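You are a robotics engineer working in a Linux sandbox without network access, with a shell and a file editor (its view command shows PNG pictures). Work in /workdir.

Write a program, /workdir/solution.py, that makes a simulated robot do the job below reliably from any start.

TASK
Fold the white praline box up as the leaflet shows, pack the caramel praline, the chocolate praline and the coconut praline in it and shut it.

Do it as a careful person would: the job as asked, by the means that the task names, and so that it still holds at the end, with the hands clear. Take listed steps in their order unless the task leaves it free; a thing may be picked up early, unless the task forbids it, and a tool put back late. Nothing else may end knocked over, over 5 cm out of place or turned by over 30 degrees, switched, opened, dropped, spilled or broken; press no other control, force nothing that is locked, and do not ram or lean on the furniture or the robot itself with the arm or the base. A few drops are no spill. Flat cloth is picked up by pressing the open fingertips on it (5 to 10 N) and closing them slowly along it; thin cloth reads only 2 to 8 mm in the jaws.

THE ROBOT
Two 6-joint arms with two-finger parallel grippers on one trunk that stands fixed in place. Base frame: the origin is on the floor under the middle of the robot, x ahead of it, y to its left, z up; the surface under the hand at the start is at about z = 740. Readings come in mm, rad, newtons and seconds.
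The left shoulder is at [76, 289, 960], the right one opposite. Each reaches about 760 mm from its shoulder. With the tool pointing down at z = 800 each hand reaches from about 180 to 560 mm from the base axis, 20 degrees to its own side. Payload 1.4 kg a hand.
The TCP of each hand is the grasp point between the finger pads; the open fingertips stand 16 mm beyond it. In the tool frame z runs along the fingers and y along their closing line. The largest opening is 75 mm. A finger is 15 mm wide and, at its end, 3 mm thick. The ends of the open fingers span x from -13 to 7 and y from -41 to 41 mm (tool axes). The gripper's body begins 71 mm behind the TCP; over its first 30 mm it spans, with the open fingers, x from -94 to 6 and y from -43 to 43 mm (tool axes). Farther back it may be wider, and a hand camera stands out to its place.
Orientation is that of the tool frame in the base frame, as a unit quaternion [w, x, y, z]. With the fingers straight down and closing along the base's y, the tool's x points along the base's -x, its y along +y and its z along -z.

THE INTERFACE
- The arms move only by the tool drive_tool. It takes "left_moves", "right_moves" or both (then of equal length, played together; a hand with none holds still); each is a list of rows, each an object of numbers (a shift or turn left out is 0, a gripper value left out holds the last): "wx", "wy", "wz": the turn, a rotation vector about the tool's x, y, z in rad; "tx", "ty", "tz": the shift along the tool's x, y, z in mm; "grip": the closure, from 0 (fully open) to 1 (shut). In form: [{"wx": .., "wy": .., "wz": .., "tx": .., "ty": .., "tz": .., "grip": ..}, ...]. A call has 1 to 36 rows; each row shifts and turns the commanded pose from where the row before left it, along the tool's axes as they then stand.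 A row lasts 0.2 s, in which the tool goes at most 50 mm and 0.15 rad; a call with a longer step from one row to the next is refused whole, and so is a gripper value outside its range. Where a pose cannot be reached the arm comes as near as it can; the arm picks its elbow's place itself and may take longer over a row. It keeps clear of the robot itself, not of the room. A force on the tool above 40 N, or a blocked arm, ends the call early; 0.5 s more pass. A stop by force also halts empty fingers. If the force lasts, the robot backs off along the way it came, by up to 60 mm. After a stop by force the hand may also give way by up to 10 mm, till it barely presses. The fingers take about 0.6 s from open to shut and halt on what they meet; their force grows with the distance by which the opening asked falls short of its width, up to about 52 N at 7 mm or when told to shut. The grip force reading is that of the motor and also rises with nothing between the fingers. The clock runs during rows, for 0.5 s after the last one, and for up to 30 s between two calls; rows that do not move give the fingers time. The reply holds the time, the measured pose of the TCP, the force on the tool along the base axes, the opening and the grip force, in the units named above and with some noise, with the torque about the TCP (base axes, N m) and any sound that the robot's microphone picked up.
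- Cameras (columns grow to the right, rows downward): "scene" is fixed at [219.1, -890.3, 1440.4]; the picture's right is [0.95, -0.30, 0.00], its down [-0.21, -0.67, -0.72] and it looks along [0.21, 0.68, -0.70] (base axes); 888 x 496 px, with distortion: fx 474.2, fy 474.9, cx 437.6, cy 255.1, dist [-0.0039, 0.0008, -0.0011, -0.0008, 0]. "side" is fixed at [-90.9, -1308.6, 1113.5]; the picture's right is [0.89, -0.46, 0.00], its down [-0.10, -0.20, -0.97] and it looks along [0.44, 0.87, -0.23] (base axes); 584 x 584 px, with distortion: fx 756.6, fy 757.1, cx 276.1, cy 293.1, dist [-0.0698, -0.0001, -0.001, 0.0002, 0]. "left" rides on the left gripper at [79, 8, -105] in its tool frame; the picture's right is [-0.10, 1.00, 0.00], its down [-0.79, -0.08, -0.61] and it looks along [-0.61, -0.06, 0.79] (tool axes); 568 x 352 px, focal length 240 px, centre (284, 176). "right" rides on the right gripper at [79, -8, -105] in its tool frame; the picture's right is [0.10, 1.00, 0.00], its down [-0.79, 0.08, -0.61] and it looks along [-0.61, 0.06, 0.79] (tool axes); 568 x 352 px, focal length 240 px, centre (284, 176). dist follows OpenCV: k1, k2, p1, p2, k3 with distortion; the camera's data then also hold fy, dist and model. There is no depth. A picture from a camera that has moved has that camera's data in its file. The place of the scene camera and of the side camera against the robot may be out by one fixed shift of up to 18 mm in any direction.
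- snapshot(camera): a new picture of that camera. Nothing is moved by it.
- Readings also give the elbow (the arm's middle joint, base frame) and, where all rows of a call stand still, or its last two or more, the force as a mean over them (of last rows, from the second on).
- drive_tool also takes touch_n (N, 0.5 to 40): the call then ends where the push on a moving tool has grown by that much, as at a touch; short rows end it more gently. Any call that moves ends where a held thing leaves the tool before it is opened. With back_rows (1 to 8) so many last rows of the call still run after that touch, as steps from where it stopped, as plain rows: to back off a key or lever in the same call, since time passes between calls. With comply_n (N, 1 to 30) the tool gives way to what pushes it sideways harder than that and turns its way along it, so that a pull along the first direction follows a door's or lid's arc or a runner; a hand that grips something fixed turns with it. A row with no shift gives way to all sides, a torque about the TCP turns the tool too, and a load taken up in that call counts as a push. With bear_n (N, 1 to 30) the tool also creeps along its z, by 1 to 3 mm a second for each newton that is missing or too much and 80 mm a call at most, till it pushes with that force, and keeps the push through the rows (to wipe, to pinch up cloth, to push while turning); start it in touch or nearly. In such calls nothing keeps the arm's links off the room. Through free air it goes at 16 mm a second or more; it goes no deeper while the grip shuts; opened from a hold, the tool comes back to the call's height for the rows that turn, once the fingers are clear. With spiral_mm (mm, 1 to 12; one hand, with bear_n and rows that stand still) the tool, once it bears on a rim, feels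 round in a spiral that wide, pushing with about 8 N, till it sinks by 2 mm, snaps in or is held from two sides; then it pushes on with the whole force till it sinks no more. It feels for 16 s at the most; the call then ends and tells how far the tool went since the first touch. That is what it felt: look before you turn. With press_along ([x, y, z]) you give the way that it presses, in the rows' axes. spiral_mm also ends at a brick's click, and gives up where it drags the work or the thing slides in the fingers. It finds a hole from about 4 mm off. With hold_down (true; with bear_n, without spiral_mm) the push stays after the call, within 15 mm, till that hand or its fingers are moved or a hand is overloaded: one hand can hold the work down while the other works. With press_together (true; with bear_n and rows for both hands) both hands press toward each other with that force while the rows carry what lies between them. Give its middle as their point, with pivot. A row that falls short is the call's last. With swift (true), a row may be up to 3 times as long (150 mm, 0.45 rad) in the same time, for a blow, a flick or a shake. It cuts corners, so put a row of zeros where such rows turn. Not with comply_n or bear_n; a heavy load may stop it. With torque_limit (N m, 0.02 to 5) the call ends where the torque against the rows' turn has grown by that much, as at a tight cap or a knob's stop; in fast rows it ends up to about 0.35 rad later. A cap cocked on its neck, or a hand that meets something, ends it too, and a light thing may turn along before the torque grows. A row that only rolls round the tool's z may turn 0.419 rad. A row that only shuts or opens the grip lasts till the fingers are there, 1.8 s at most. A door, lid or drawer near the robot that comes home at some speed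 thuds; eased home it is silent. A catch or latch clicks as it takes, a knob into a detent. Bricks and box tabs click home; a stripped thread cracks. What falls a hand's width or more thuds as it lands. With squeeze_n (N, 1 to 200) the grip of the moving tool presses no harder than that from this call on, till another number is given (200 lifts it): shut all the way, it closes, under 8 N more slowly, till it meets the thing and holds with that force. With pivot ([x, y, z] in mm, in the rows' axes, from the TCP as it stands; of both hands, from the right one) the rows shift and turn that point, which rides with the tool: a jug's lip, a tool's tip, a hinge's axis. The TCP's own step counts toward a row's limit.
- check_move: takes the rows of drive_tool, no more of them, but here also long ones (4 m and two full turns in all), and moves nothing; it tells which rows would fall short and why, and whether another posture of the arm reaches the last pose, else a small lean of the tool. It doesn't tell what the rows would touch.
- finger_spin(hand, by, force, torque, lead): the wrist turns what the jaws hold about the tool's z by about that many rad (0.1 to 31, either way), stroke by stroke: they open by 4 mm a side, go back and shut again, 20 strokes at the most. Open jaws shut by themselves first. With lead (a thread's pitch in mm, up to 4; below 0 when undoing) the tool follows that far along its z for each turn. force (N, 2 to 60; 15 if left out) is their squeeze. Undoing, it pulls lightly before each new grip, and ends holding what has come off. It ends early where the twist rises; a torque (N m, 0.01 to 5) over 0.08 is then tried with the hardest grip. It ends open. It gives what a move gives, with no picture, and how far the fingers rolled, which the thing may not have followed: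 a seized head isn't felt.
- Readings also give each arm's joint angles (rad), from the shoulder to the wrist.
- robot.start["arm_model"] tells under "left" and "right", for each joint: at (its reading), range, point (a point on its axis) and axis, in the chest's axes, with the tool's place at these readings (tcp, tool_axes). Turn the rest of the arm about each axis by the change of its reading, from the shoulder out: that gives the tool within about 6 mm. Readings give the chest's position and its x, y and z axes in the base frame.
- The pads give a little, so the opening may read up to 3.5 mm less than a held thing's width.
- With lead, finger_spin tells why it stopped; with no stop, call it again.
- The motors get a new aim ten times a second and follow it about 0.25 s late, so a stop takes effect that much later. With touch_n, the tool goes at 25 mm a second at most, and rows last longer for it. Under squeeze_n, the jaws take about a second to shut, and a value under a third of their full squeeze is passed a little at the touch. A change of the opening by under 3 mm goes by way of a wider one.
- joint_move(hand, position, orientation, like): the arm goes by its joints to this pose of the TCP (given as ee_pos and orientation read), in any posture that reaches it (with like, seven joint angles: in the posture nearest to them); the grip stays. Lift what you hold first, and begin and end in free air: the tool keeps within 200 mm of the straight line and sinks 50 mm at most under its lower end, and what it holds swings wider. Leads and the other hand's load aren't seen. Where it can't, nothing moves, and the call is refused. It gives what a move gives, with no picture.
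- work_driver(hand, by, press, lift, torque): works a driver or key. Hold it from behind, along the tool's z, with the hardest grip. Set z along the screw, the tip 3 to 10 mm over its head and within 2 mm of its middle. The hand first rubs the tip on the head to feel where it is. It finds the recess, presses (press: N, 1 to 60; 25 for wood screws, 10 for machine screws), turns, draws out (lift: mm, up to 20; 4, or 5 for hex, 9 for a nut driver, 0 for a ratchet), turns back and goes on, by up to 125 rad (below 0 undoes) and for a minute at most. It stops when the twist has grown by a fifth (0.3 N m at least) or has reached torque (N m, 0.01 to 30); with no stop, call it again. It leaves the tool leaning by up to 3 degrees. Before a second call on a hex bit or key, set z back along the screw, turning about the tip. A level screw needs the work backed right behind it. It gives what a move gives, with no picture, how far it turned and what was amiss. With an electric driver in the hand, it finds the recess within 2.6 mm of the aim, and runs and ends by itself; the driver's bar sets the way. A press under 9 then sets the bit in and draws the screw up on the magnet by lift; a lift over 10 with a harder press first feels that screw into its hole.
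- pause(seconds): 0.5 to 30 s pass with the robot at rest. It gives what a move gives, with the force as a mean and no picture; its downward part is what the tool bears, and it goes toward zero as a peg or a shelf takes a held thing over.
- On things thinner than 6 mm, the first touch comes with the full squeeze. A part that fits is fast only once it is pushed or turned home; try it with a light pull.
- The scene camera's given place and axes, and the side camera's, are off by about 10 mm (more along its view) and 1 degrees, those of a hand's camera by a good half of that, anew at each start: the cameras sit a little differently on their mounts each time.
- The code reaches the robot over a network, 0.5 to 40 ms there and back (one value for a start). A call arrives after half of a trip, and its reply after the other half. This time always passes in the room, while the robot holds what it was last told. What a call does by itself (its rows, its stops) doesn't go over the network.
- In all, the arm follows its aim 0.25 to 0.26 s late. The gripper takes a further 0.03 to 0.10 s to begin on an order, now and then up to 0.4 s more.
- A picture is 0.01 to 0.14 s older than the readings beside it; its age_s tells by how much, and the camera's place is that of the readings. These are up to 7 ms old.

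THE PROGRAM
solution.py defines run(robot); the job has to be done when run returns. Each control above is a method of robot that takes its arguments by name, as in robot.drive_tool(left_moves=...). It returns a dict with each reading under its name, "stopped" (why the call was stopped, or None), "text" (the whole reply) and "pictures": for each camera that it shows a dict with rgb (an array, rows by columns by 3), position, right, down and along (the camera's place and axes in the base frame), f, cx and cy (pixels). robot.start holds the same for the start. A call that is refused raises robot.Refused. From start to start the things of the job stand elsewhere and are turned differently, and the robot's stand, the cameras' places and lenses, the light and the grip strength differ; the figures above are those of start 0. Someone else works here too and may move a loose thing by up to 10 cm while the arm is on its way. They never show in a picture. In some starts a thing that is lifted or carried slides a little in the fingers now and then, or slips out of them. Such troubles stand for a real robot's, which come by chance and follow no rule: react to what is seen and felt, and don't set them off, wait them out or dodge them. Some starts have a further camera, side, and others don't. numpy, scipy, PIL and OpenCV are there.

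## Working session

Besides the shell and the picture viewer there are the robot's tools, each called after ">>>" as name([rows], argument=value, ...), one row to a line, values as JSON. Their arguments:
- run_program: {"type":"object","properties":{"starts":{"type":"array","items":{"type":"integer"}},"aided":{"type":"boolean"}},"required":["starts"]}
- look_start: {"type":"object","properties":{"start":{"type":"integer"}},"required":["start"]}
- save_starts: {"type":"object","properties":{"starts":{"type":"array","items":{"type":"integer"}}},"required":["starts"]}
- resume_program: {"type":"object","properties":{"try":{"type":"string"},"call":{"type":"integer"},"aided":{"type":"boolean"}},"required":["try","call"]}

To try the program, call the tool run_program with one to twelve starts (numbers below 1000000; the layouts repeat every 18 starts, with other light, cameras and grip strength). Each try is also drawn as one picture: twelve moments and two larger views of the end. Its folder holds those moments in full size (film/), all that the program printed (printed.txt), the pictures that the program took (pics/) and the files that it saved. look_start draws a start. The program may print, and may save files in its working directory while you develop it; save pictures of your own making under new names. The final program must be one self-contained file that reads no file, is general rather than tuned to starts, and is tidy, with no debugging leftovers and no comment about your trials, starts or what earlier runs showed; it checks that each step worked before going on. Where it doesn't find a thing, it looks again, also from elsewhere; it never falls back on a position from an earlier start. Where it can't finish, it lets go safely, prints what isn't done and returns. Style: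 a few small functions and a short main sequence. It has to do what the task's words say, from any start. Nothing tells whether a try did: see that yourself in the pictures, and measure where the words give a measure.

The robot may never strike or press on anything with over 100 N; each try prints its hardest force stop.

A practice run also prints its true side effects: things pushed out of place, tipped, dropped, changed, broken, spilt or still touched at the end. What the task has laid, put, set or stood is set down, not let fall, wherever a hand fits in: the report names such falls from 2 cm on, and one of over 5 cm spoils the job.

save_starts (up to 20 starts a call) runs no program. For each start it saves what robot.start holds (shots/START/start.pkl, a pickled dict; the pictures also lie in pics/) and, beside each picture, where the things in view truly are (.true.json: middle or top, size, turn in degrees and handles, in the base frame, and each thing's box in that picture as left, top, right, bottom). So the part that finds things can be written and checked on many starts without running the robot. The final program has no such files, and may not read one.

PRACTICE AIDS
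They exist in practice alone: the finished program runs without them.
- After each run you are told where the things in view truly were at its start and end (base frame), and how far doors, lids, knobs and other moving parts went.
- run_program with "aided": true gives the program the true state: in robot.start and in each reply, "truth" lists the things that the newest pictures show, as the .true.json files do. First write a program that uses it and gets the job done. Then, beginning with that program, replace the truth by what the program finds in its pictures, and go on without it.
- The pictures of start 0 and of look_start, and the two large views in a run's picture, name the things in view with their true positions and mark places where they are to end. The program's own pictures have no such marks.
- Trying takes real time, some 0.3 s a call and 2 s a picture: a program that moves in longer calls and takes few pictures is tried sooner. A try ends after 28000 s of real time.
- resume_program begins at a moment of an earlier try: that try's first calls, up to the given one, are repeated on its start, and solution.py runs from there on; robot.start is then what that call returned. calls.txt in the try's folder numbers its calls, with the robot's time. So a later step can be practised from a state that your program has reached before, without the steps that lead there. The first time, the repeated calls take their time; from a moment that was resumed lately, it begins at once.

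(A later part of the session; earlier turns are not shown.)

```bash
cd /workdir/src; ./o.py 4; cat p4_task.py
```

```text
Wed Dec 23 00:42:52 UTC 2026
073_start0 [31 stage 0 t=25] 34:NS0 46:NS9 58:NS28 >395,-220 61:NS28 73:NS46 [96 calibrated t=136] 99:FS0 111:FS0(7) 123:FS28 126:FS28 B48 139:FS79 [139 far side t=223] >400,-220 142:NS45 B48 155:NS80 [155 stage 1 t=250] >400,-220 158:FF-2 179:FF88 182:FB-1 205:FB89 208:NF-1 229:NF87 232:('near back ear',) NONE 235:('near back ear',) NONE 238:('near back ear',) NONE 241:('near back ear',) NONE 244:NB-0 265:NB89 [265 stage 2 t=428] 268:IW2 280:IW8 292:IW23 B48 305:IW77 >400,-180 [305 inner wall creased t=507] 308 320 327:FW3 345:FW11(7) [350 raised t=569] <the double wall is not between the fingers> 371:FW6(32) 374:FW8(32) sh0.75 <PRINT RESCUE False -3,-4,0> [379 raised t=609] <the double wall is not between the fingers> 398:FW39(46) sh0.72 401:FW28(46) sh0.72 <PRINT RESCUE False -1,-4,0> [406 raised t=644] <the double wall is not between the fingers> 425:FW37(51) sh0.72 428:FW44(51) sh0.77 [433 raised t=686] <the double wall is not between the fingers> <EXC Failed: the inner wall's tabs do not click home ['fold_front:1085']> [445 end t=704]
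073_start3 [31 stage 0 t=24] 34:FS2 46:FS0 49:FS0 61:FS24 >365,-200 64:FS24 76:FS44 88:FS47 [111 calibrated t=150] 114:FS47 B48 127:FS80 [127 far side t=175] >395,-200 130 142 145:NS0 157:NS19 169:NS38 <the right arm: out of reach> 177:NS38 <the right arm: out of reach> 185:NS38 <the right arm: out of reach> 193:NS38 <the right arm: out of reach> 201:NS38 <the right arm: out of reach> 209:NS39 <the right arm: out of reach> 217:NS38 <the right arm: out of reach> 225:NS38 <the right arm: out of reach> 233:NS38 <the right arm: out of reach> 241:NS38 <the right arm: out of reach> 249:NS38 <the right arm: out of reach> 257:NS38 <the right arm: out of reach> 265:NS38 <EXC Failed: the near side stays at 38 degrees ['fold_sides:993', 'fold_flap:914', 'angles_below:904']> [265 end t=354]
073_start4 [31 stage 0 t=24] 34:NS0 46:NS20 58:NS33 >395,-200 61:NS32 73:NS45 [96 calibrated t=136] 99:FS0 111:FS25 B48 124:FS80 [124 far side t=191] >430,-200 127 139 142:NS44 B42 155:NS78 [155 stage 1 t=235] >405,-200 158:FF-1 179:FF84 182 194 197:FB-1 218:FB89 221:NF-0 242:NF89 245:NB0 266:NB89 [266 stage 2 t=413] 269:IW2 281:IW14 293:IW27 B48 306:IW77 >400,-130 [306 inner wall creased t=492] 309 321 328:FW3 346:FW10 364:FW12 [369 raised t=580] <the double wall is not between the fingers> 388:FW39(46) sh0.73 391:FW29(46) sh0.76 <PRINT RESCUE False 1,-2,0> [396 raised t=615] <the double wall is not between the fingers> 415:FW42(52) <PRINT RESCUE False 4,-1,1> [420 raised t=653] <the double wall is not between the fingers> <EXC Failed: the inner wall's tabs do not click home ['fold_front:1085']> [432 end t=676]
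073_start6 [31 stage 0 t=24] 34:NS0 46:NS22 <the right arm: row 16: the force on the tool passed its limit at 40 N > 55:NS24 >400,-245 58:NS24 70:NS46 [93 calibrated t=115] 96:FS0 108:FS0(5) 120:FS28 123:FS28 B48 136:FS81 sh0.71 [136 far side t=198] >400,-245 139 151 154:NS45 157:NS44 B45 170:NS79 [170 stage 1 t=246] >405,-230 173 185 188:FF-1 209:FF87 212:FB-1 233:FB86 236:NF-1 257:NF88 260:NB-1 281:NB88 [281 stage 2 t=422] 284:IW2 <the right arm: row 12: the force on the tool passed its limit at 40 N > 293:IW3 305:IW17 317:IW29 B48 330:IW77 >405,-180 [330 inner wall creased t=510] 333 345 352:FW3 370:FW9 388:FW11 [393 raised t=596] <the left hand cannot reach [350. -86. 771.]> 418:FW2(29) sh0.77 421:FW23(29) sh0.79 424:FW8(29) sh0.76 <PRINT RESCUE False 0,0,0> [429 raised t=642] <the double wall is not between the fingers> 448:FW40(52) 451:FW46(52) sh0.69 [456 raised t=677] <the double wall is not between the fingers> <EXC Failed: the inner wall's tabs do not click home ['fold_front:1085']> [468 end t=694]

# ---------------------------------------------------------------- folding

class Section:
    """The upright plane across a crease in which a hand works, its jaws closing across the crease.

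    x runs outward from the crease and z up from it; roll leans the hand inward.
    """

    def __init__(self, hinge, outer, lean=0):
        self.hinge, self.outer, self.lean = hinge, outer, lean
        self.axes = turn(x=lean) @ turn(z=90 * outer) @ DOWN

    def shifted(self, x, z):
        return Section(self.hinge @ pose([x, 0, z]), self.outer, self.lean)

    def at(self, x, z, roll, gap=None, down=0, inward=0):
        return Step(self.hinge @ pose([x, 0, z], turn(y=-roll) @ self.axes), gap, self.hinge[:3, :3] @ [-inward, 0, -down])

    def place(self, arm, finger=0):
        return carry(inv(self.hinge) @ arm.now(), [0, finger * arm.opening() / 2, 0])[[0, 2]]

    def roll_limit(self, arm, rolls):
        reached = rolls[0]
        for roll in rolls[1:]:
            if not arm.reaches(self.at(*((32, 45) if roll < 10 else (-20 * sin(roll), 15)), roll).pose, 0.04):
                break
            reached = roll
        return reached


Stance = namedtuple("Stance", "merit section least_roll most_roll")


def stance_for(arm, box, name):
    """The way to stand over a crease that leaves the hand the most roll. From the inner wall it rolls in between the ears."""
    stances = []
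    for lean, along, outer in [(0, 28, 1)] if name == "inner wall" else product((0, -10, 10), (0, -25, 25, -50, 50), (-1, 1)):
        section, awkward = Section(box.hinge(name) @ pose([0, along, 0]), outer, lean), abs(along) / 20 + abs(lean) / 2
        if all(stance.merit < -awkward for stance in stances):
            least, most = section.roll_limit(arm, range(8, -17, -4)), section.roll_limit(arm, range(18, 49, 3))
            stances.append(Stance(min(most - 45, most / 2 - 24) - 3 * max(least + 12, 0) - awkward, section, least, most))
    return max(stances, key=lambda stance: stance.merit)


def prise(arm, section, width, angle, top):
    """Pins the card at a flat flap's crease, squeezes the flap's edge and rolls it up off the table."""
    inner, width = -section.outer, width * cos(angle + 4)
    arm.approach(section.at(width / 2, 12 + angle, -3).pose, width + 14, 75)
    arm.move([section.at(-7, 0.5, -3), section.at(-7, 0.5, -3, down=10), section.at(-7, 0.5, -3.2, None, 21, 4.5),
              section.at(0, 0.5, -3.8, width - 2, 21, 4.5)], 22, finger=inner)
    on_outer_finger = -section.hinge[:3, 1] @ arm.reply[arm.name + "_moment"]
    arm.move([section.at(0, 0.5, np.clip(1.8 * on_outer_finger - 3.4, -3.7, -2.3), None, 21, 4.5)], finger=inner)
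    if arm.shut(16, inner) < width - 6:
        raise Failed("the flap's edge is not held")
    arm.move([section.at(1, 1.5, roll, None, min(21, 26 - roll / 4), 5 - roll / 5) for roll in (20, top)], spin=15, finger=inner)
    arm.wait(3)
    arm.move([section.at(1, 1.5, top - 8, arm.gap + 4, 2), section.at(1, 10, top - 14),
              section.at(-2, 24, top - 22, width + 14), section.at(-2, 80, 5)], 70, finger=inner)


def take_flap(arm, section, width, angle, least_roll):
    """Slips one finger under a raised flap and shuts, which stands it up between the pads.

    Gives how far the fingertips are from the crease.
    """
    roll = max(least_roll, angle - 90)
    across, along = np.array([cos(roll), sin(roll)]), np.array([-sin(roll), cos(roll)])
    flap = np.array([cos(angle), sin(angle)])
    for radius in range(14, int(width)):
        inner = radius * flap + [0, 2]
        gap = (width * flap - inner) @ across
        if (inner + gap * across)[1] > 0.5:
            break
    middle, depth = inner + gap / 2 * across, (width * flap - inner) @ along
    arm.approach(section.at(*middle + (depth + 12) * along, roll).pose, gap + 16, 75)
    arm.move([section.at(*middle, roll)], 50)
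    arm.move([section.at(*middle, roll, gap, 2), section.at(*(width - depth) * along, roll, 0, 6)], 25)
    if not 1 < arm.shut() < 12:
        raise Failed("the flap is not between the fingers")
    return np.clip(section.place(arm)[1] / cos(roll), 10, width - 5)


def bend_flap(arm, section, radius, roll):
    """Leans a held flap inward and lets it go."""
    arm.move([section.at(-radius * sin(angle), radius * cos(angle), angle, down=9) for angle in np.linspace(0, roll, 4)])
    arm.wait(4)
    arm.move([section.at(0, radius, 0, down=3), section.at(0, radius, 0, 60)])
    arm.withdraw(75)


def press_over(arm, section, width, angle, fold):
    """Pins the card inside an upright flap with one finger and presses the flap over with the other."""
    def pressing(fold, radius):
        x, z = radius * cos(fold) - pin, radius * sin(fold)
        roll = np.degrees(np.arctan2(z, x))
        return section.at(pin, 2, roll, np.hypot(x, z), min(7.2 / sin(roll), 19))

    pin, inner = max(-58, width * cos(angle) - 70), -section.outer
    top = next((roll for roll in range(36, 24, -3) if arm.reaches(section.at(pin + 18, 8, roll + 4).pose)), 24)
    arm.approach(section.at(pin + 43, 55, 0).pose, 75, 75)
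    arm.move([section.at(pin + 5, 36, 0), section.at(pin, 12, 0)], 50, finger=inner)
    arm.settle()
    arm.move([section.at(pin, 2, 0), section.at(pin, 2, 2, down=14)], 30, finger=inner)
    steps = [pressing(*place) for place in zip(np.linspace(90 + top, fold, 4), np.linspace(1, 0.94, 4) * -pin * sin(top))]
    arm.move(steps, 10, 12, inner)
    arm.wait(6)
    arm.move([section.at(pin, 2, 25, 50, 12), section.at(pin, 2, 10, 72, 6), section.at(pin, 2, 10)], 15, finger=inner)
    arm.move([section.at(-15, 70, 3)])


@contextmanager
def recovering(arm):
    """Lets go and draws back if the enclosed moves fail, so that they can be tried again."""
    try:
        yield
    except Failed as trouble:
        print("Trying again:", trouble)
        let_go(arm)


def let_go(arm, height=90):
    """Opens the jaws a little and lifts the hand; by the joints if a straight lift is stopped."""
    try:
        arm.move([Step(arm.aim, min(arm.opening() + 14, 75))])
        arm.withdraw(height)
    except Failed:
        arm.travel(arm.leaning(pose(max(TABLE + height - arm.aim[2, 3], 30) * UP) @ arm.aim, 0.15))


def angles_below(cell, name, least, tries, place):
    """Yields a crease's angle for as long as it is seen to be too small. Keeps the box at its place meanwhile."""
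    shift_box(cell, place)
    while (angle := cell.look(cell.right, name)[name]) < least:
        if (tries := tries - 1) < 0:
            raise Failed(f"the {name} stays at {angle:.0f} degrees")
        if lies_at(cell.box, place, 30):
            yield max(angle, 0)
        else:
            shift_box(cell, place)


def fold_flap(cell, name, least, wanted, place):
    """Folds a flap that lies on the table far over, so that it springs back to the wanted angle."""
    arm, width, over = cell.right, PANELS[name].width, (wanted + 3) / 0.6
    for angle in angles_below(cell, name, least, 14, place):
        _, section, least_roll, most_roll = stance_for(arm, cell.box, name)
        with recovering(arm):
            if angle < 29 + 0.4 * least_roll:
                prise(arm, section, width, angle, min(most_roll, 42))
                cell.box[name] += 13
            elif angle < 64 or name == "inner wall":
                bend_flap(arm, section, take_flap(arm, section, width, angle, least_roll), min(over - 90, most_roll))
                cell.box[name], over = min(wanted, 78), over + 4 * (wanted < 64)
            else:
                press_over(arm, section, width, angle, np.clip(over, 150, 172))
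                cell.box[name], over = wanted, over + 4


def shift_box(cell, goal, within=14):
    """Slides the box over the table by a raised side. A side that springs back pushes the box off the fingers."""
    arm, box = cell.right, cell.box
    for tried in range(6):
        side = "near side" if box["near side"] > 20 and (box["far side"] < 20 or box["x"] > 465) else "far side"
        if lies_at(box, goal, within) and not tried or lies_at(cell.look(arm, *[side][:int(box[side] < 70)]), goal, 11 + 2 * tried):
            return
        _, section, least, _ = stance_for(arm, box, side)
        with recovering(arm):
            radius = take_flap(arm, section, PANELS[side].width, box[side], least)
            held, beyond = (section.at(out, radius + 1, 0).pose for out in (0, 25 * cos(np.clip(box[side], 46, 90))))
            arm.move([Step(held), Step(arm.leaning(goal.frame() @ inv(box.frame()) @ beyond, 0.01))], 80, 20)
            arm.move([Step(arm.aim, 44)], 60)
            box.update({key: goal[key] for key in PLACE}, **{side: max(box[side], 45)})
            arm.withdraw(85)
    raise Failed("the box does not slide")


@contextmanager
def held_down(arm, box, point, heading, lean, gap, newtons):
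    """Presses on a point of the box with both fingertips, the hand leaning toward the heading."""
    spots = [box.frame() @ pose(point, turn(z=heading) @ turn(y=lean) @ turn(z=flip) @ DOWN) for flip in (0, 180)]
    spot = max(spots, key=lambda spot: arm.solve(spot)[1])
    arm.approach(pose(15 * UP) @ spot, gap, 90)
    arm.move([Step(spot), Step(spot, force=newtons * (spot[:3, 2] - 2 * UP) / 3)], 50)
    yield
    arm.move([Step(arm.aim)])
    arm.withdraw(90)


def twist_ear(arm, box, name, folded):
    """Takes an ear from above and twists it round its upright crease."""
    panel = PANELS[name]
    end, side = np.sign(panel.hinge)
    corner = box.frame() @ pose([*panel.hinge, 29], turn(z=panel.heading))
    axes = turn(y=-22) @ turn(z=180) @ DOWN if side > 0 else DOWN

    def holding(angle):
        return corner @ pose(axes=turn(z=-end * side * angle)) @ pose([40, 0, 0], axes)

    first = next((angle for angle in range(int(box[name]), folded, 3) if arm.reaches(holding(angle), 0.08)), 90)
    start = pose(carry(box.frame(name) @ CREASES[name], [40, 28 * end * side, 0]), holding(first)[:3, :3])
    arm.approach(pose(34 * UP) @ start, 36, 75)
    arm.move([Step(start), Step(holding(first), 3)], 60)
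    if not 1 < arm.shut() < 7:
        raise Failed(f"the {name} is not between the fingers")
    arm.move([Step(holding(angle)) for angle in np.linspace(first, folded, 10)], spin=38)
    arm.wait(5)
    arm.move([Step(holding(angle)) for angle in np.linspace(folded, 90, 4)], spin=38)
    arm.move([Step(arm.aim, 30)])
    arm.withdraw(85)


def fold_sides(cell):
    """A flap is prised up with its crease on the table, so the box is shifted to suit each."""
    easier = max(("far side", "near side"), key=lambda side: stance_for(cell.right, cell.box, side).merit)
    fold_flap(cell, easier, 23, 28, cell.box)
    place = cell.free_place(WORK_X - 5, WORK_Y, 70)
    shift_box(cell, place)
    cell.right.park()
    cell.calibrate(cell.left, [(cell.box["x"] + x, cell.box["y"] + y, *rest) for x, y, *rest in LEFT_STANDS])
    cell.left.park()
    ck("calibrated")
    fold_flap(cell, "far side", 76, 81, place)
    ck("far side")
    fold_flap(cell, "near side", 76, 81, cell.free_place(np.clip(cell.edge + 110, WORK_X, 440), WORK_Y))


def fold_ears(cell):
    """The left hand holds the blank down while the right turns the ears in."""
    left, right, box = cell.left, cell.right, cell.box
    place = cell.free_place(np.clip(cell.edge + 85, WORK_X, 420), WORK_Y)
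    for name in ("far front ear", "far back ear", "near front ear", "near back ear"):
        other_side = -np.sign(PANELS[name].hinge[1])
        for _ in angles_below(cell, name, 76, 5, place):
            right.park()
            with recovering(left), held_down(left, box, [182, 64 * other_side, CARD], 5 + 25 * other_side, 35, 10, 11):
                with recovering(right):
                    twist_ear(right, box, name, 150)
                    box[name] = 87
                right.park()
            left.park()


# the front wall's angle, and the outer fingertip's radius on it, its distance from it and its force down and inward
RAISE = [(15, 45, 7, -1, 1), (30, 44, 4, -1.5, 1.5), (45, 43, 2, -1.5, 2), (62, 43, 1.5, -1, 2.5), (79, 42, 1.5, 0, 3)]
# the three creases' angles, the inner fingertip's radius, the hand's roll against the wall, its force down and inward
ROLL_DOWN = [(79, 22, 40, 41, -44, 0, 3), (79, 38, 50, 39, -20, 1, 2.5), (80, 55, 60, 39, -3, 3, 0.5),
             (84, 70, 72, 40, 5, 2, 0), (88, 76, 90, 41, 4, 0, -1), (90, 64, 116, 41, 0, 0, -1)]


def on_inner_wall(wall, top, inner, radius, off=0):
    """A point by the inner wall's outer face, in the front wall's section."""
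    face = wall + top + inner
    return reach_out((50.2, wall), (6.6, wall + top), (radius, face), (off, face - 90))


def front_section(arm, box):
    for lean in range(0, 33, 4):
        section = Section(box.hinge("front wall") @ pose([0, 45, 0]), 1, -lean)
        if all(arm.reaches(section.at(*place).pose) for place in ((-15, 45, -8), (-15, 20, 8), (-8, 12, 12), (48, 45, 16))):
            break
    return section


def lift_front(arm, section, box):
    """Lifts the front wall a little by the inner wall, so that a finger gets under it."""
    crease = section.shifted(*on_inner_wall(box["front wall"], 20, 0, 0))
    radius = take_flap(arm, crease, PANELS["inner wall"].width, box["front wall"] + box["inner wall"], -16)
    arm.move([section.at(*on_inner_wall(wall, 25, 65 + roll - wall, radius), roll, None, -2)
              for wall, roll in ((12, 0), (30, 16))], 40)
    arm.wait(2)
    arm.move([section.at(*on_inner_wall(16, 25, 53, radius), 4), section.at(*on_inner_wall(16, 25, 53, radius), 4, 30),
              section.at(52, 95, 0)], 70)
    box["front wall"] = 15


def roll_over(arm, section, angle):
    """One finger raises the front wall, short of square so as not to swing the ears in. The other rolls the inner wall down."""
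    def behind(wall, radius, off):
        return np.maximum(reach_out((radius, wall), (off, wall - 90)), 0.5)

    angle = np.clip(angle, 12, 79)
    start = behind(angle, 46, np.interp(angle, (15, 45), (16, 11)))
    arm.approach(section.at(*start + 45, -45).pose @ pose([0, -37, 0]), 75, 125)
    arm.move([section.at(*start + [6, 0], -45)], 60, finger=1)
    arm.move([section.at(*behind(*place), -45, None, down, inward) for *place, down, inward in RAISE if place[0] >= angle], 30, finger=1)
    arm.move([section.at(*behind(*RAISE[-1][:3]), -55, None, 0, 3)], finger=1)
    ck("raised")
    for wall, top, inner, radius, roll, down, inward in ROLL_DOWN:
        x, z = on_inner_wall(90, top, inner, radius, 2)
        gap = (1.5 - x) / cos(roll) if roll < 0 else (1.5 - x) * cos(roll) + (50 - z) * sin(roll)
        arm.move([section.at(*on_inner_wall(wall, top, inner, radius, 2), roll + wall - 90, gap, down, inward)], 25, finger=-1)


def pinch_home(arm, section):
    """Pinches the double wall and rocks it, pressing down, till both tabs click into their slots."""
    width, (x, z) = arm.shut(30), section.place(arm, -1)
    if width < 6 or z > 30:
        raise Failed("the double wall is not between the fingers")
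    for roll, newtons in ((0, 14), (4, 14), (7, 14), (10, 18), (3, 22), (-6, 22), (10, 22)):
        arm.move([section.at(x, z - 2, roll, None, newtons)], finger=-1)
        if arm.clicks >= 2:
            break
    arm.move([section.at(x, z - 2, 5, None, 4)], finger=-1)
    arm.move([Step(arm.aim, 40)])
    arm.withdraw(90)


def fold_front(cell):
    """With its top creased, the left hand folds the front wall up and locks it while the right holds the base down."""
    left, right, box = cell.left, cell.right, cell.box
    fold_flap(cell, "inner wall", 66, 82, Box(box))
    place, left.clicks, tries = cell.free_place(np.clip(cell.edge + 80, WORK_X, 420), BOTH_HANDS_Y, 30), 0, 5
    ck("inner wall creased")
    while not left.clicks:
        if (tries := tries - 1) < 0:
            raise Failed("the inner wall's tabs do not click home")
        shift_box(cell, place, 25)
        with recovering(right), held_down(right, box, [-45, 12, CARD], 180, 33, 36, 16):
            section = front_section(left, cell.look(left, "front wall"))
            with recovering(left):
                if box["front wall"] < 10:
                    lift_front(left, section, box)
                else:
                    roll_over(left, section, box["front wall"])
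                    box.update({"front wall": 55, "wall top": 52, "inner wall": 60})
                    pinch_home(left, section)
            left.park()
    square = dict.fromkeys(("front wall", "wall top", "inner wall", "near side", "far side", "near front ear", "far front ear"), 90)
    box.update(square)
    ck("clicked")
    with held_down(right, cell.look(right), [99, 0, 53], 0, 0, 36, 30):
        right.wait(3)
    if cell.look(right, "front wall")["front wall"] < 80:
        raise Failed("the front wall has sprung open")
    box.update(square)


def fold_lid_flaps(cell):
    """The tuck flap is left short of square, so that it will press on the front wall and hold the lid."""
    fold_flap(cell, "far wing", 89, 95, cell.free_place(WORK_X, BOTH_HANDS_Y, 50))
    ck("far wing")
    fold_flap(cell, "near wing", 89, 95, cell.free_place(np.clip(cell.edge + 105, WORK_X, 440), BOTH_HANDS_Y))
    ck("near wing")
    fold_flap(cell, "tuck flap", 50, 55, cell.free_place(np.clip(cell.edge + 80, WORK_X, 420), BOTH_HANDS_Y, 30))


# ---------------------------------------------------------------- packing

SPOTS = {"caramel": (-33, 36), "chocolate": (40, -36), "coconut": (42, 38)}
CARRY_HEIGHT = TABLE + 75


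def grip_pose(arm, point, least_lean, others):
    """A pose for a praline at this point, and its lean. The jaws stay level and clear of the other pralines."""
    out = point - arm.points[0]
    for lean in range(least_lean, 60, 3):
        grips = [pose(point, turn(z=np.degrees(np.arctan2(out[1], out[0])) + swing) @ turn(y=-lean) @ turn(z=180) @ DOWN)
                 for swing in (0, 15, -15, 30, -30, 45, -45)]
        grips = [grip for grip in grips if arm.reaches(grip, 0.03) and arm.reaches(drawn_back(grip), 0.03)]
        if grips:
            return max(grips, key=lambda grip: min([55] + [norm(carry(grip, [0, y, 0]) - other)
                                                          for y in (-40, 40) for other in others])), lean
    raise Failed(f"the {arm.name} hand cannot reach {point.round()}")


def drawn_back(grip):
    rise = CARRY_HEIGHT - grip[2, 3]
    return pose([*-0.6 * rise * grip[:2, 2], rise]) @ grip


def check_held(arm, name):
    if not 38 < arm.opening() < 60:
        raise Failed(f"the {name} praline is not in the fingers")


def transfer(cell, name, target):
    """Picks a praline up and sets it down at the target. A steeply leaning hand sees too little for a last look."""
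    arm, point = cell.left, cell.pralines[name]
    others = [other for key, other in cell.pralines.items() if key != name]
    in_box = abs(carry(inv(cell.box.frame()), point)[:2]).max() < 95
    low = np.r_[point[:2], target[2] if in_box else point[2] - 3.5]
    grip, lean = grip_pose(arm, low, grip_pose(arm, target, 0, others)[1], others)
    place, _ = grip_pose(arm, target, min(lean, 24), others)
    arm.travel(drawn_back(grip), 75)
    if lean < 28 and norm(arm.view().pralines().get(name, point) - point) > 12:
        raise Failed(f"the {name} praline has been moved")
    arm.move([Step(pose(20 * UP) @ grip), Step(grip), Step(grip, 60)], 70)
    arm.shut(12)
    for steps, speed in (([pose(20 * UP) @ grip, drawn_back(grip)], 70), ([drawn_back(place)], 150), ([pose(20 * UP) @ place, place], 60)):
        check_held(arm, name)
        arm.move([Step(step) for step in steps], speed)
    arm.move([Step(place, force=-2 * UP)])
    arm.move([Step(place, 66), Step(pose(20 * UP) @ place), Step(drawn_back(place))], 70)
    cell.pralines[name] = target
    arm.withdraw(120)


def pack(cell):
    cell.right.park()
    for name, spot in SPOTS.items():
        target, tries = carry(cell.look(cell.left).frame(), [*spot, CARD + 4]), 6
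        while norm((cell.find(name) - target)[:2]) > 25:
            if (tries := tries - 1) < 0:
                raise Failed(f"the {name} praline is not in the box")
            with recovering(cell.left):
                transfer(cell, name, target)


# ---------------------------------------------------------------- shutting

# the lid's angle, the fingertip's radius on it and the hand's roll
PUSH_OVER = [(10, 160, -25), (20, 145, -25), (30, 130, -28), (40, 115, -31), (50, 105, -34), (60, 100, -37), (68, 100, -40)]


def on_lid(wall, lid, radius, off=0):
    """A point by the lid's outer face, in the back wall's section."""
    return reach_out((50, wall), (radius, wall + lid), (off, wall + lid - 90))


def back_up(arm, box):
    """Sets the fingertips against the front wall, so that the box cannot slide away."""
    front = Section(box.hinge("front wall"), 1)
    arm.approach(front.at(22, 34, -40).pose, 0, 110)
    arm.move([front.at(5, 28, -40)], 40)


def lift_lid(arm, box):
    """Raises the lid by its tuck flap, so that it stays off the table."""
    def holding(angle):
        short = np.interp(angle, (0, 30), (0, 28))
        return section.at(*on_lid(angle, 0, 192.5 + radius * sin(short), -radius * cos(short)), angle - short)

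    section, flap = Section(box.hinge("back wall"), -1, 24), Box(box, **{"back wall": 0, "lid": 0}).hinge("tuck flap")
    flap[:3, 3] = box.hinge("tuck flap")[:3, 3]
    flap[2, 3] = max(flap[2, 3], TABLE + 3.5)
    radius = take_flap(arm, Section(flap, -1, 24), PANELS["tuck flap"].width, box["tuck flap"], -12) + 2
    angles = [angle for angle in range(0, 85, 4) if angle < 60 or arm.reaches(holding(angle).pose)]
    arm.move([holding(angle) for angle in angles])
    arm.wait(4)
    arm.move([holding(angle) for angle in angles[::-1] if angle >= 32])
    arm.move([Step(arm.aim, 60), Step(arm.leaning(arm.aim @ pose([0, 0, -45])))])


def swing_lid(arm, box):
    """Pushes the raised lid over from behind till its wings are between the sides."""
    section, wall, lid = Section(box.hinge("back wall"), -1, 14), box["back wall"], box["lid"]
    if wall + lid < 80:
        corner = on_lid(wall, lid, 194)
        arm.travel(arm.leaning(section.at(*corner + [50, 80], -10).pose), 0)
        arm.move([section.at(*corner + [35, -25], -25)])
        arm.move([section.at(*on_lid(angle, lid, 194) + [-6, -25], -25) for angle in np.linspace(wall, 88 - lid, 8)], 80)
    else:
        arm.travel(arm.leaning(section.at(*on_lid(wall, lid, 130, 60), -30).pose), 0)
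    arm.move([section.at(*on_lid(90, angle, radius, 3), roll) for angle, radius, roll in PUSH_OVER
              if angle >= min(wall + lid - 90, 68)], 70)


def tuck_in(left, right, box):
    """One left finger holds the lid down while the other folds the tuck flap in behind the front wall."""
    front, back = Section(box.hinge("front wall"), 1), Section(box.hinge("back wall"), -1, 14)

    def touches(rise, tuck=90):
        return [[-205, 50] + reach_out((192.5, rise), (length, angle), (2, angle + 90)) for length, angle in ((-17, rise), (28, rise - tuck))]

    def fork(rise, tuck, push=0):
        on_top, on_flap = touches(rise, tuck)
        x, z = on_flap - on_top
        return front.at(*on_top, np.degrees(np.arctan2(z, x)), np.hypot(x, z), 0, push)

    free = np.clip(box["tuck flap"], 45, 70)
    left.move([front.at(50, 40, -40), front.at(50, 120, -30), Step(left.leaning(front.at(-15, 160, -21).pose), 42)])
    left.move([fork(17, free)], 50, finger=-1)
    right.move([back.at(-85, 120, -40), back.at(25, 85, -35), back.at(18, 36, -30)])
    right.move([back.at(4, 36, -30, inward=1.5)], 30)
    left.move([fork(17, tuck, push) for tuck, push in zip(np.linspace(free, 104, 4), (2, 3, 4, 4))], 20, 15, -1)
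    left.move([fork(9, 100, 4)], 25, 15, -1)
    ck("tucked")
    left.move([front.at(*touches(8)[0], -25), front.at(*touches(4)[0], -20, down=1)], 25, finger=-1)
    left.move([front.at(-30, 85, -22), front.at(-40, 75, -22, 0)], 60)
    left.move([front.at(-40, 52, -22, down=2), front.at(-40, 49, -22, down=7)], 25)
    left.wait(6)
    left.move([front.at(-40, 52, -22), front.at(-30, 90, -25)], 60)
    right.move([back.at(30, 45, -30), back.at(50, 110, -20)])


def shut_lid(cell):
    left, right, box = cell.left, cell.right, cell.box
    for _ in range(6):
        left.park()
        cell.look(right, "back wall", "lid")
        raised = box["back wall"] + box["lid"]
        if raised > 174:
            return
        with recovering(left), recovering(right):
            back_up(left, box)
            if raised < 16:
                lift_lid(right, cell.look(right, "tuck flap"))
                ck("lid lifted")
            else:
                swing_lid(right, box)
                tuck_in(left, right, box)
                box.update({"back wall": 90, "lid": 90})
        let_go(left, 120)
    raise Failed("the lid does not stay shut")


STEPS = {"find the blank": Cell.survey, "fold the sides up": fold_sides, "turn the ears in": fold_ears,
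         "fold and lock the front wall": fold_front, "fold the lid's wings and tuck flap": fold_lid_flaps,
         "pack the pralines": pack, "shut the lid": shut_lid}
```

```bash
cd /workdir/src; cat p1_arm.py p2_box.py
```

```text
"""Folds the praline box, packs the three pralines and shuts it.

Units are mm, degrees and newtons. A hand's pose is that of the point between its fingertips.
"""
import re
from collections import namedtuple
from contextlib import contextmanager
from itertools import product

import cv2
import numpy as np
from numpy.linalg import inv, norm
from scipy.optimize import least_squares
from scipy.spatial import ConvexHull
from scipy.spatial.transform import Rotation

TABLE = 740.0
UP = np.array([0, 0, 1.0])
DOWN = np.diag([1.0, -1.0, -1.0])


class Failed(Exception):
    """A move, a grip or a whole step of the job did not work."""


# ---------------------------------------------------------------- geometry

def cos(degrees):
    return np.cos(np.radians(degrees))


def sin(degrees):
    return np.sin(np.radians(degrees))


def reach_out(*legs):
    """Where a chain of legs in a plane ends, each given by its length and direction."""
    return sum(length * np.array([cos(angle), sin(angle)]) for length, angle in legs)


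def dot(a, b):
    return (a * b).sum(-1)


def unit(vectors):
    return vectors / (norm(vectors, axis=-1, keepdims=True) + 1e-9)


def rotation(vector):
    return cv2.Rodrigues(np.array(vector, float))[0]


def rotvec(matrix):
    return Rotation.from_matrix(matrix).as_rotvec()


def turn(x=0, y=0, z=0):
    return rotation(np.radians([x, y, z]))


def pose(point=(0, 0, 0), axes=np.eye(3)):
    frame = np.eye(4)
    frame[:3, :3], frame[:3, 3] = axes, point
    return frame


def carry(frame, points):
    return np.asarray(points, float) @ frame[:3, :3].T + frame[:3, 3]


def apart(a, b):
    """The shift and the rotation vector from pose a to pose b, in a's axes."""
    change = inv(a) @ b
    return change[:3, 3], rotvec(change[:3, :3])


def blend(a, b, share):
    shift, twist = apart(a, b)
    return a @ pose(shift * share, rotation(twist * share))


# ---------------------------------------------------------------- arms

JOINTS = [0, 1, 3, 4, 5, 6]
FINGERTIP = pose([0, 0, 16])
SERVO = np.array([78, 78, 78, 13, 13, 13.0])             # N m/rad
FLEX = np.radians([0.05, 0.05, 0.12, 0.6, 0.6, 0.6])     # rad/(N m), not in the readings
LAG = np.array([6.5, 14, 12, 11, 19, 11]) / 1000         # rad lost to friction
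PLAY = np.radians([0.15, 0, 0, 0.03, 0.14, 0.05])        # backlash behind the readings
NO_FORCE = np.zeros(3)

Step = namedtuple("Step", "pose gap force", defaults=[None, NO_FORCE])


class Arm:
    """One soft arm, commanded in true fingertip poses and pushing forces."""

    def __init__(self, robot, name):
        self.robot, self.name, self.reply, self.clicks, self.other = robot, name, robot.start, 0, None
        model = robot.start["arm_model"][name]
        chest = pose(robot.start["chest position"], np.transpose(robot.start["chest axes"]))
        self.zero, self.limits = np.array(model["at"])[JOINTS], np.array(model["range"])[JOINTS]
        self.points = carry(chest, model["point"])[JOINTS]
        self.axes = [chest[:3, :3] @ axis / norm(axis) for axis in np.array(model["axis"])[JOINTS]]
        self.tool = chest @ pose(model["tcp"], rotation(rotvec(np.transpose(model["tool_axes"])))) @ FINGERTIP
        self.base, self.offsets, self.slack = np.eye(4), np.zeros(6), np.zeros(6)
        self.command = self.chain(self.joints())[0]
        self.gap, self.asked, self.squeeze = self.opening(), self.opening(), None
        self.aim, self.force, self.lead = self.command, NO_FORCE, np.zeros(6)

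    def joints(self):
        return np.array(self.reply[self.name + "_joint angles"])[JOINTS]

    def opening(self):
        return self.reply[self.name + "_opening"]

    def chain(self, joints):
        """The hand's pose, and a point and the axis of each joint."""
        frame, points, axes = np.eye(4), [], []
        for point, axis, angle in zip(self.points, self.axes, joints - self.zero):
            points.append(carry(frame, point))
            axes.append(frame[:3, :3] @ axis)
            spin = rotation(axis * angle)
            frame = frame @ pose(point - spin @ point, spin)
        return frame @ self.tool, np.array(points), np.array(axes)

    def solve(self, goal, joints=None):
        """True joint angles for a true pose, and how far they are from their limits (below 0: no reach)."""
        goal, joints = inv(self.base) @ goal, np.array(self.zero if joints is None else joints)
        for _ in range(40):
            hand, points, axes = self.chain(joints)
            error = np.r_[(goal[:3, 3] - hand[:3, 3]) / 300, rotvec(goal[:3, :3] @ hand[:3, :3].T)]
            if abs(error).max() < 2e-4:
                joints[5] = (joints[5] + np.pi) % (2 * np.pi) - np.pi
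                low, high = self.limits.T + self.offsets
                return joints, min(*(joints - low), *(high - joints), joints[2] - 0.25)
            slope = np.hstack([np.cross(axes, hand[:3, 3] - points) / 300, axes])
            change = np.linalg.solve(slope @ slope.T + 1e-4 * np.eye(6), slope @ error)
            joints += change * min(1, 0.4 / abs(change).max())
            joints[2] = np.clip(joints[2], 0.25, 3.1)
        return joints, -1

    def reaches(self, goal, margin=0.05):
        corners = carry(goal, [[x, y, z] for x in (-90, 0) for y in (-50, 50) for z in (-105, -165, -235)] + [[95, 0, -125]])
        on_platform = (corners[:, 0] < 165) & (corners[:, 2] < 925) & (corners[:, 2] > 835)
        return not on_platform.any() and self.solve(goal)[1] > margin

    def sag(self, joints):
        """How far the arm's weight bends each joint beyond its reading."""
        hand, points, axes = self.chain(joints)
        centres = [*(points[1:4] + points[2:5]) / 2, points[4], carry(hand, [-37, 0, -145])]
        torque = np.zeros(6)
        for count, (centre, kg) in enumerate(zip(centres, (1.47, 0.98, 0.47, 0.4, 0.95)), 2):
            torque[:count] -= np.cross(axes[:count], centre - points[:count])[:, 2] * kg * 0.00981
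        return FLEX * torque

    def true_pose(self, joints):
        return self.base @ self.chain(joints + self.offsets + self.sag(joints))[0]

    def now(self):
        return self.true_pose(self.joints())

    def order(self, joints, force=NO_FORCE, side=0.0):
        """The pose to command so that the joints come to these true angles while the hand pushes."""
        hand, points, axes = self.chain(joints)
        torque = np.cross(axes, carry(hand, [0, side, 0]) - points) @ force / 1000
        return self.chain(joints - self.offsets - self.sag(joints) + self.lead + torque * (1 / SERVO + FLEX / 2))[0]

    def travel(self, goal, gap=None):
        """Goes through free air by the joints."""
        joints, margin = self.solve(goal)
        if margin < 0:
            raise Failed(f"the {self.name} hand cannot reach {goal[:3, 3].round()}")
        change = joints - self.offsets - self.sag(joints) - self.joints()
        self.lead, self.slack = np.clip(change, -LAG, LAG), PLAY * np.tanh(change / 0.03)
        command = self.order(joints)
        tcp = command @ inv(FINGERTIP)
        try:
            self.reply = self.robot.joint_move(
                hand=self.name, position=tcp[:3, 3].tolist(), like=np.insert(joints, 2, 0).tolist(),
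                orientation=np.roll(Rotation.from_matrix(tcp[:3, :3]).as_quat(), 1).tolist())
            self.command, self.aim, self.force = command, goal, NO_FORCE
        except self.robot.Refused:
            way = np.linspace(self.solve(self.aim, self.joints())[0], joints, 8)
            self.move([Step(self.base @ self.chain(angles)[0]) for angles in way], 200, 38)
        if gap is not None and abs(gap - self.gap) > 3:
            self.move([Step(goal, gap)])
        self.settle()

    def settle(self):
        """In free air: takes the pose where friction has left the arm as the start of the next move."""
        wanted = self.solve(self.aim, self.joints())[0]
        self.aim = self.now()
        self.lead += wanted - self.solve(self.aim, wanted)[0]

    def move(self, steps, speed=120, spin=28, finger=0):
        """Follows the steps with one fingertip (finger -1 or 1) or their middle (0). A step with a gap ends a hold."""
        last = Step(self.aim @ pose([0, finger * self.gap / 2, 0]), self.gap, self.force)
        joints, plan = self.solve(self.aim, self.joints())[0], []
        for step in steps:
            jaws_move = step.gap is not None
            step = step if jaws_move else step._replace(gap=last.gap)
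            shift, twist = apart(last.pose, step.pose)
            seconds = max(norm(shift) / speed, np.degrees(norm(twist)) / spin,
                          abs(step.gap - last.gap) / (2 * speed), norm(step.force - last.force) / 20)
            for share in np.linspace(0, 1, int(seconds / 0.2 + 2))[1:]:
                gap = last.gap + (step.gap - last.gap) * share
                aim = blend(last.pose, step.pose, share) @ pose([0, -finger * gap / 2, 0])
                before, (joints, margin) = joints, self.solve(aim, joints)
                if margin < 0:
                    raise Failed(f"the {self.name} hand cannot reach {aim[:3, 3].round()}")
                plan.append((aim, joints, joints - before, gap, last.force + (step.force - last.force) * share,
                             jaws_move and not 0 < (1 - share) * abs(step.gap - last.gap) <= 3.1))
            last = step
        orders, squeeze = [], self.squeeze
        for self.aim, joints, change, self.gap, self.force, jaws_move in plan:
            self.lead, grip = np.clip(self.lead + 5 * change, -LAG, LAG), {}
            if jaws_move and abs(self.gap - self.asked) > 3.1:
                self.asked, self.squeeze = np.clip(self.gap, 0, 75), None
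                grip = {"grip": float(1 - self.asked / 75)}
            orders.append((self.order(joints, self.force, finger * self.gap / 2), grip))
        self.drive(orders, squeeze)

    def row_toward(self, command):
        """The next row on the way to a command, and whether it gets there."""
        start = self.command @ inv(FINGERTIP)
        shift, twist = apart(start, command @ inv(FINGERTIP))
        count = int(max(norm(shift) / 48, norm(twist) / 0.14)) + 1
        self.command = start @ pose(shift / count, rotation(twist / count)) @ FINGERTIP
        return dict(zip(("tx", "ty", "tz", "wx", "wy", "wz"), (np.r_[shift, twist] / count).round(7).tolist())), count == 1

    def drive(self, orders, squeeze):
        """Sends the orders. Card that only brushes out from between the fingers stops a call, but not the move."""
        while orders:
            rows, left = [], []
            while orders and len(rows) < 36:
                row, there = self.row_toward(orders[0][0])
                rows.append(row | orders[0][1])
                left.append(orders)
                orders = orders[there:]
            self.take(self.robot.drive_tool(**{self.name + "_moves": rows}, squeeze_n=squeeze or 200))
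            if self.reply["stopped"]:
                self.other.press_again(self.reply)
            stop = self.reply["stopped"] or ("out of reach" if "out of reach" in self.reply["text"] else "")
            if stop:
                self.command = self.chain(self.joints())[0]
                if "left the tool" in stop and not (self.squeeze and f"({self.name} hand)" in stop):
                    orders = left[min(int(re.search(r"\d+", stop + " 36")[0]), len(left)) - 1]
                    continue
                self.aim, self.gap, self.force, self.lead, orders = self.now(), self.opening(), NO_FORCE, np.zeros(6), []
                if "left the tool" not in stop:
                    raise Failed(f"the {self.name} arm: {stop}")
        if self.squeeze:
            self.gap = self.opening()

    def press_again(self, reply):
        """A stop of the other arm takes the push off this one too."""
        self.reply = reply
        self.command = self.chain(self.joints())[0]
        if self.force[2] < -5 and "left the tool" in reply["stopped"]:
            self.move([Step(self.aim, None, self.force)])

    def take(self, reply):
        self.reply, self.clicks = reply, self.clicks + reply["text"].count("click")

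    def shut(self, squeeze=200, finger=0):
        """Squeezes the jaws while one finger, or their middle, stays in place. Gives the width held."""
        before, self.squeeze, self.asked = self.gap, squeeze, 0
        self.drive([(self.command, {"grip": 1.0})] + [(self.command, {})] * 4, squeeze)
        self.aim = self.aim @ pose([0, finger * (before - self.gap) / 2, 0])
        return self.gap

    def wait(self, seconds):
        self.take(self.robot.pause(seconds=seconds))

    def withdraw(self, height=110, gap=None):
        """Draws the fingers back to this height over the table, leaning where the reach asks for it."""
        rise = max(TABLE + height - self.aim[2, 3], 0)
        first = pose([0, 0, min(rise, 45)]) @ self.aim
        self.move([Step(self.leaning(first), gap), Step(self.leaning(pose([0, 0, rise]) @ self.aim))])

    def leaning(self, goal, margin=0.05):
        """The pose itself, or else the least lean of it toward the shoulder that is in reach."""
        out = goal[:2, 3] - self.points[0, :2]
        for lean in range(0, 50, 4):
            leant = pose(goal[:3, 3], turn(*np.array([out[1], -out[0]]) * lean / norm(out)) @ goal[:3, :3])
            if self.solve(leant)[1] > margin:
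                return leant
        raise Failed(f"the {self.name} hand cannot reach {goal[:3, 3].round()}")

    def approach(self, goal, gap, height=110):
        """Travels to above the pose and comes down to it."""
        self.travel(self.leaning(pose([0, 0, max(TABLE + height - goal[2, 3], 20)]) @ goal))
        self.move([Step(self.leaning(goal, 0.01), gap)])
        self.settle()

# ---------------------------------------------------------------- the box

# The flat blank in the box's frame: x toward the front wall, y toward the near side.
Panel = namedtuple("Panel", "parent hinge heading width outline")
CARD = 3.0


def whole(half):
    return half + [(x, -y) for x, y in half[::-1]]


def side_panels(side, sign):
    """The side, its ears and the lid's wing on one half of the blank."""
    panels = {
        "side": ("base", (0, 96.5), 90, 49.8, [(100, 96.5), (100, 146.3), (-96.7, 146.3), (-96.7, 96.5)]),
        "front ear": (side + " side", (100, 96.5), 0, 60,
                      [(100, 99.5), (160.4, 99.5), (160.4, 134), (141, 144.4), (100, 144.4)]),
        "back ear": (side + " side", (-96.7, 96.5), 180, 57,
                     [(-96.7, 144.4), (-133.4, 144.4), (-153.3, 134.4), (-153.3, 99.5), (-96.7, 99.5)]),
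        "wing": ("lid", (-255, 91.8), 90, 42, [(-155, 91.8), (-160.5, 103.5), (-171, 115), (-184.5, 125),
                                               (-200.6, 133.8), (-319.3, 133.8), (-334.8, 91.8)])}
    return {f"{side} {name}": Panel(parent, (x, sign * y), sign * heading, width, (np.array(outline) * [1, sign])[::sign])
            for name, (parent, (x, y), heading, width, outline) in panels.items()}


PANELS = {
    "base": Panel(None, (0, 0), 0, 0, whole([(-100, -96.5), (103.2, -96.5)])),
    "front wall": Panel("base", (103.2, 0), 0, 50.2, whole([(103.2, -98), (153.4, -98)])),
    "wall top": Panel("front wall", (153.4, 0), 0, 6.6, whole([(153.4, -93.5), (160, -93.3)])),
    "inner wall": Panel("wall top", (160, 0), 0, 47, whole(
        [(160, -93.3), (207, -90), (207, -70), (209.5, -68), (209.5, -37), (207, -35)])),
    "back wall": Panel("base", (-100, 0), 180, 50, whole([(-150, -97.5), (-100, -97.5)])),
    "lid": Panel("back wall", (-150, 0), 180, 192.5, whole([(-342.5, -91.8), (-150, -91.8)])),
    "tuck flap": Panel("lid", (-342.5, 0), 180, 41, whole([(-383.4, -75.7), (-342.5, -87)])),
    **side_panels("near", 1), **side_panels("far", -1)}
CREASES = {name: pose([*panel.hinge, CARD / 2], turn(z=panel.heading)) for name, panel in PANELS.items() if panel.parent}
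LIMITS = {name: (-42, 115) if name.endswith(" ear") else (0, 135 if name == "inner wall" else 102 if "wing" in name else 97)
          for name in CREASES}
BOUNDS = {name: ConvexHull(panel.outline).equations for name, panel in PANELS.items()}


def rim_points():
    """Points along the panels' outlines and the slots: their panel, place, direction and kind of edge."""
    lines = [("base", np.array([x, y - half, CARD / 2]), np.array([x, y + half, CARD / 2]), "slot")
             for x, half in ((94.2, 18.5), (98.7, -18.5)) for y in (-53, 53)]
    for name, panel in PANELS.items():
        corners = np.c_[panel.outline, np.full(len(panel.outline), CARD / 2)]
        creases = [inv(crease) for other, crease in CREASES.items() if name in (other, PANELS[other].parent)]
        lines += [(name, a, b, "cut" if all(abs(carry(crease, (a + b) / 2)[0]) > 1 for crease in creases) else "crease")
                  for a, b in zip(corners, np.roll(corners, -1, 0))]
    lines += [(name, b, a, "behind cut") for name, a, b, _ in lines if name.endswith(" ear") and abs(a + b)[1] > 270]
    rim = [(name, point, unit(b - a), kind) for name, a, b, kind in lines
           for point in np.linspace(a + 3 * unit(b - a), b - 3 * unit(b - a), round(norm(b - a) / 4 - 1))]
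    return [np.array(column) for column in zip(*rim)]


RIM_PANEL, RIM_PLACE, RIM_WAY, RIM_KIND = rim_points()
RIM_INDEX = np.array([list(PANELS).index(name) for name in RIM_PANEL])
SLOT, CUT, BEHIND_CUT = (RIM_KIND == kind for kind in ("slot", "cut", "behind cut"))
WHOLE_RIM, FRONT_EARS = np.ones(len(RIM_INDEX), bool), np.char.endswith(RIM_PANEL, "front ear")


def hanging_from(names):
    """Marks the rim points that move with these creases."""
    moved = set(names)
    for name, panel in PANELS.items():
        if panel.parent in moved:
            moved.add(name)
    return np.isin(RIM_PANEL, list(moved))


class Box(dict):
    """Where the box lies (x, y, heading) and the angle of each crease."""

    def frames(self):
        """For each panel, the pose that takes the flat blank's coordinates to the room."""
        frames = {"base": pose([self["x"], self["y"], TABLE + self.get("lift", 0)], turn(z=self["heading"]))}
        for name, crease in CREASES.items():
            frames[name] = frames[PANELS[name].parent] @ crease @ pose(axes=turn(y=-self[name])) @ inv(crease)
        return frames

    def frame(self, name="base"):
        return self.frames()[name]

    def hinge(self, name):
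        """A crease in the room: x across it and outward, z up from the panel that carries it."""
        return self.frame(PANELS[name].parent) @ CREASES[name]

    def rim(self, eye):
        """The rim points as an eye sees them, the rim's direction, and the way across it from white to dark."""
        frames = np.array(list(self.frames().values()))[RIM_INDEX]
        points = np.einsum("nij,nj->ni", frames[:, :3, :3], RIM_PLACE) + frames[:, :3, 3]
        ways, normals = np.einsum("nij,nj->ni", frames[:, :3, :3], RIM_WAY), frames[:, :3, 2]
        faces = np.sign(dot(normals, eye - points)) * np.where(BEHIND_CUT, -CARD / 2, CARD / 2)
        return points + faces[:, None] * normals, ways, np.cross(ways, normals)

    def depth(self, eye, points):
        """How far from the eye the rays to these points meet the card."""
        rays, nearest = unit(points - eye), np.full(len(points), np.inf)
        for name, frame in self.frames().items():
            origin, local = carry(inv(frame), eye), rays @ frame[:3, :3]
            far = (CARD / 2 - origin[2]) / (local[:, 2] + 1e-12)
            inside = (np.c_[origin[:2] + far[:, None] * local[:, :2], np.ones(len(far))] @ BOUNDS[name].T).max(1) < 1
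            nearest = np.where(inside & (far > 0), np.minimum(far, nearest), nearest)
        return nearest
```

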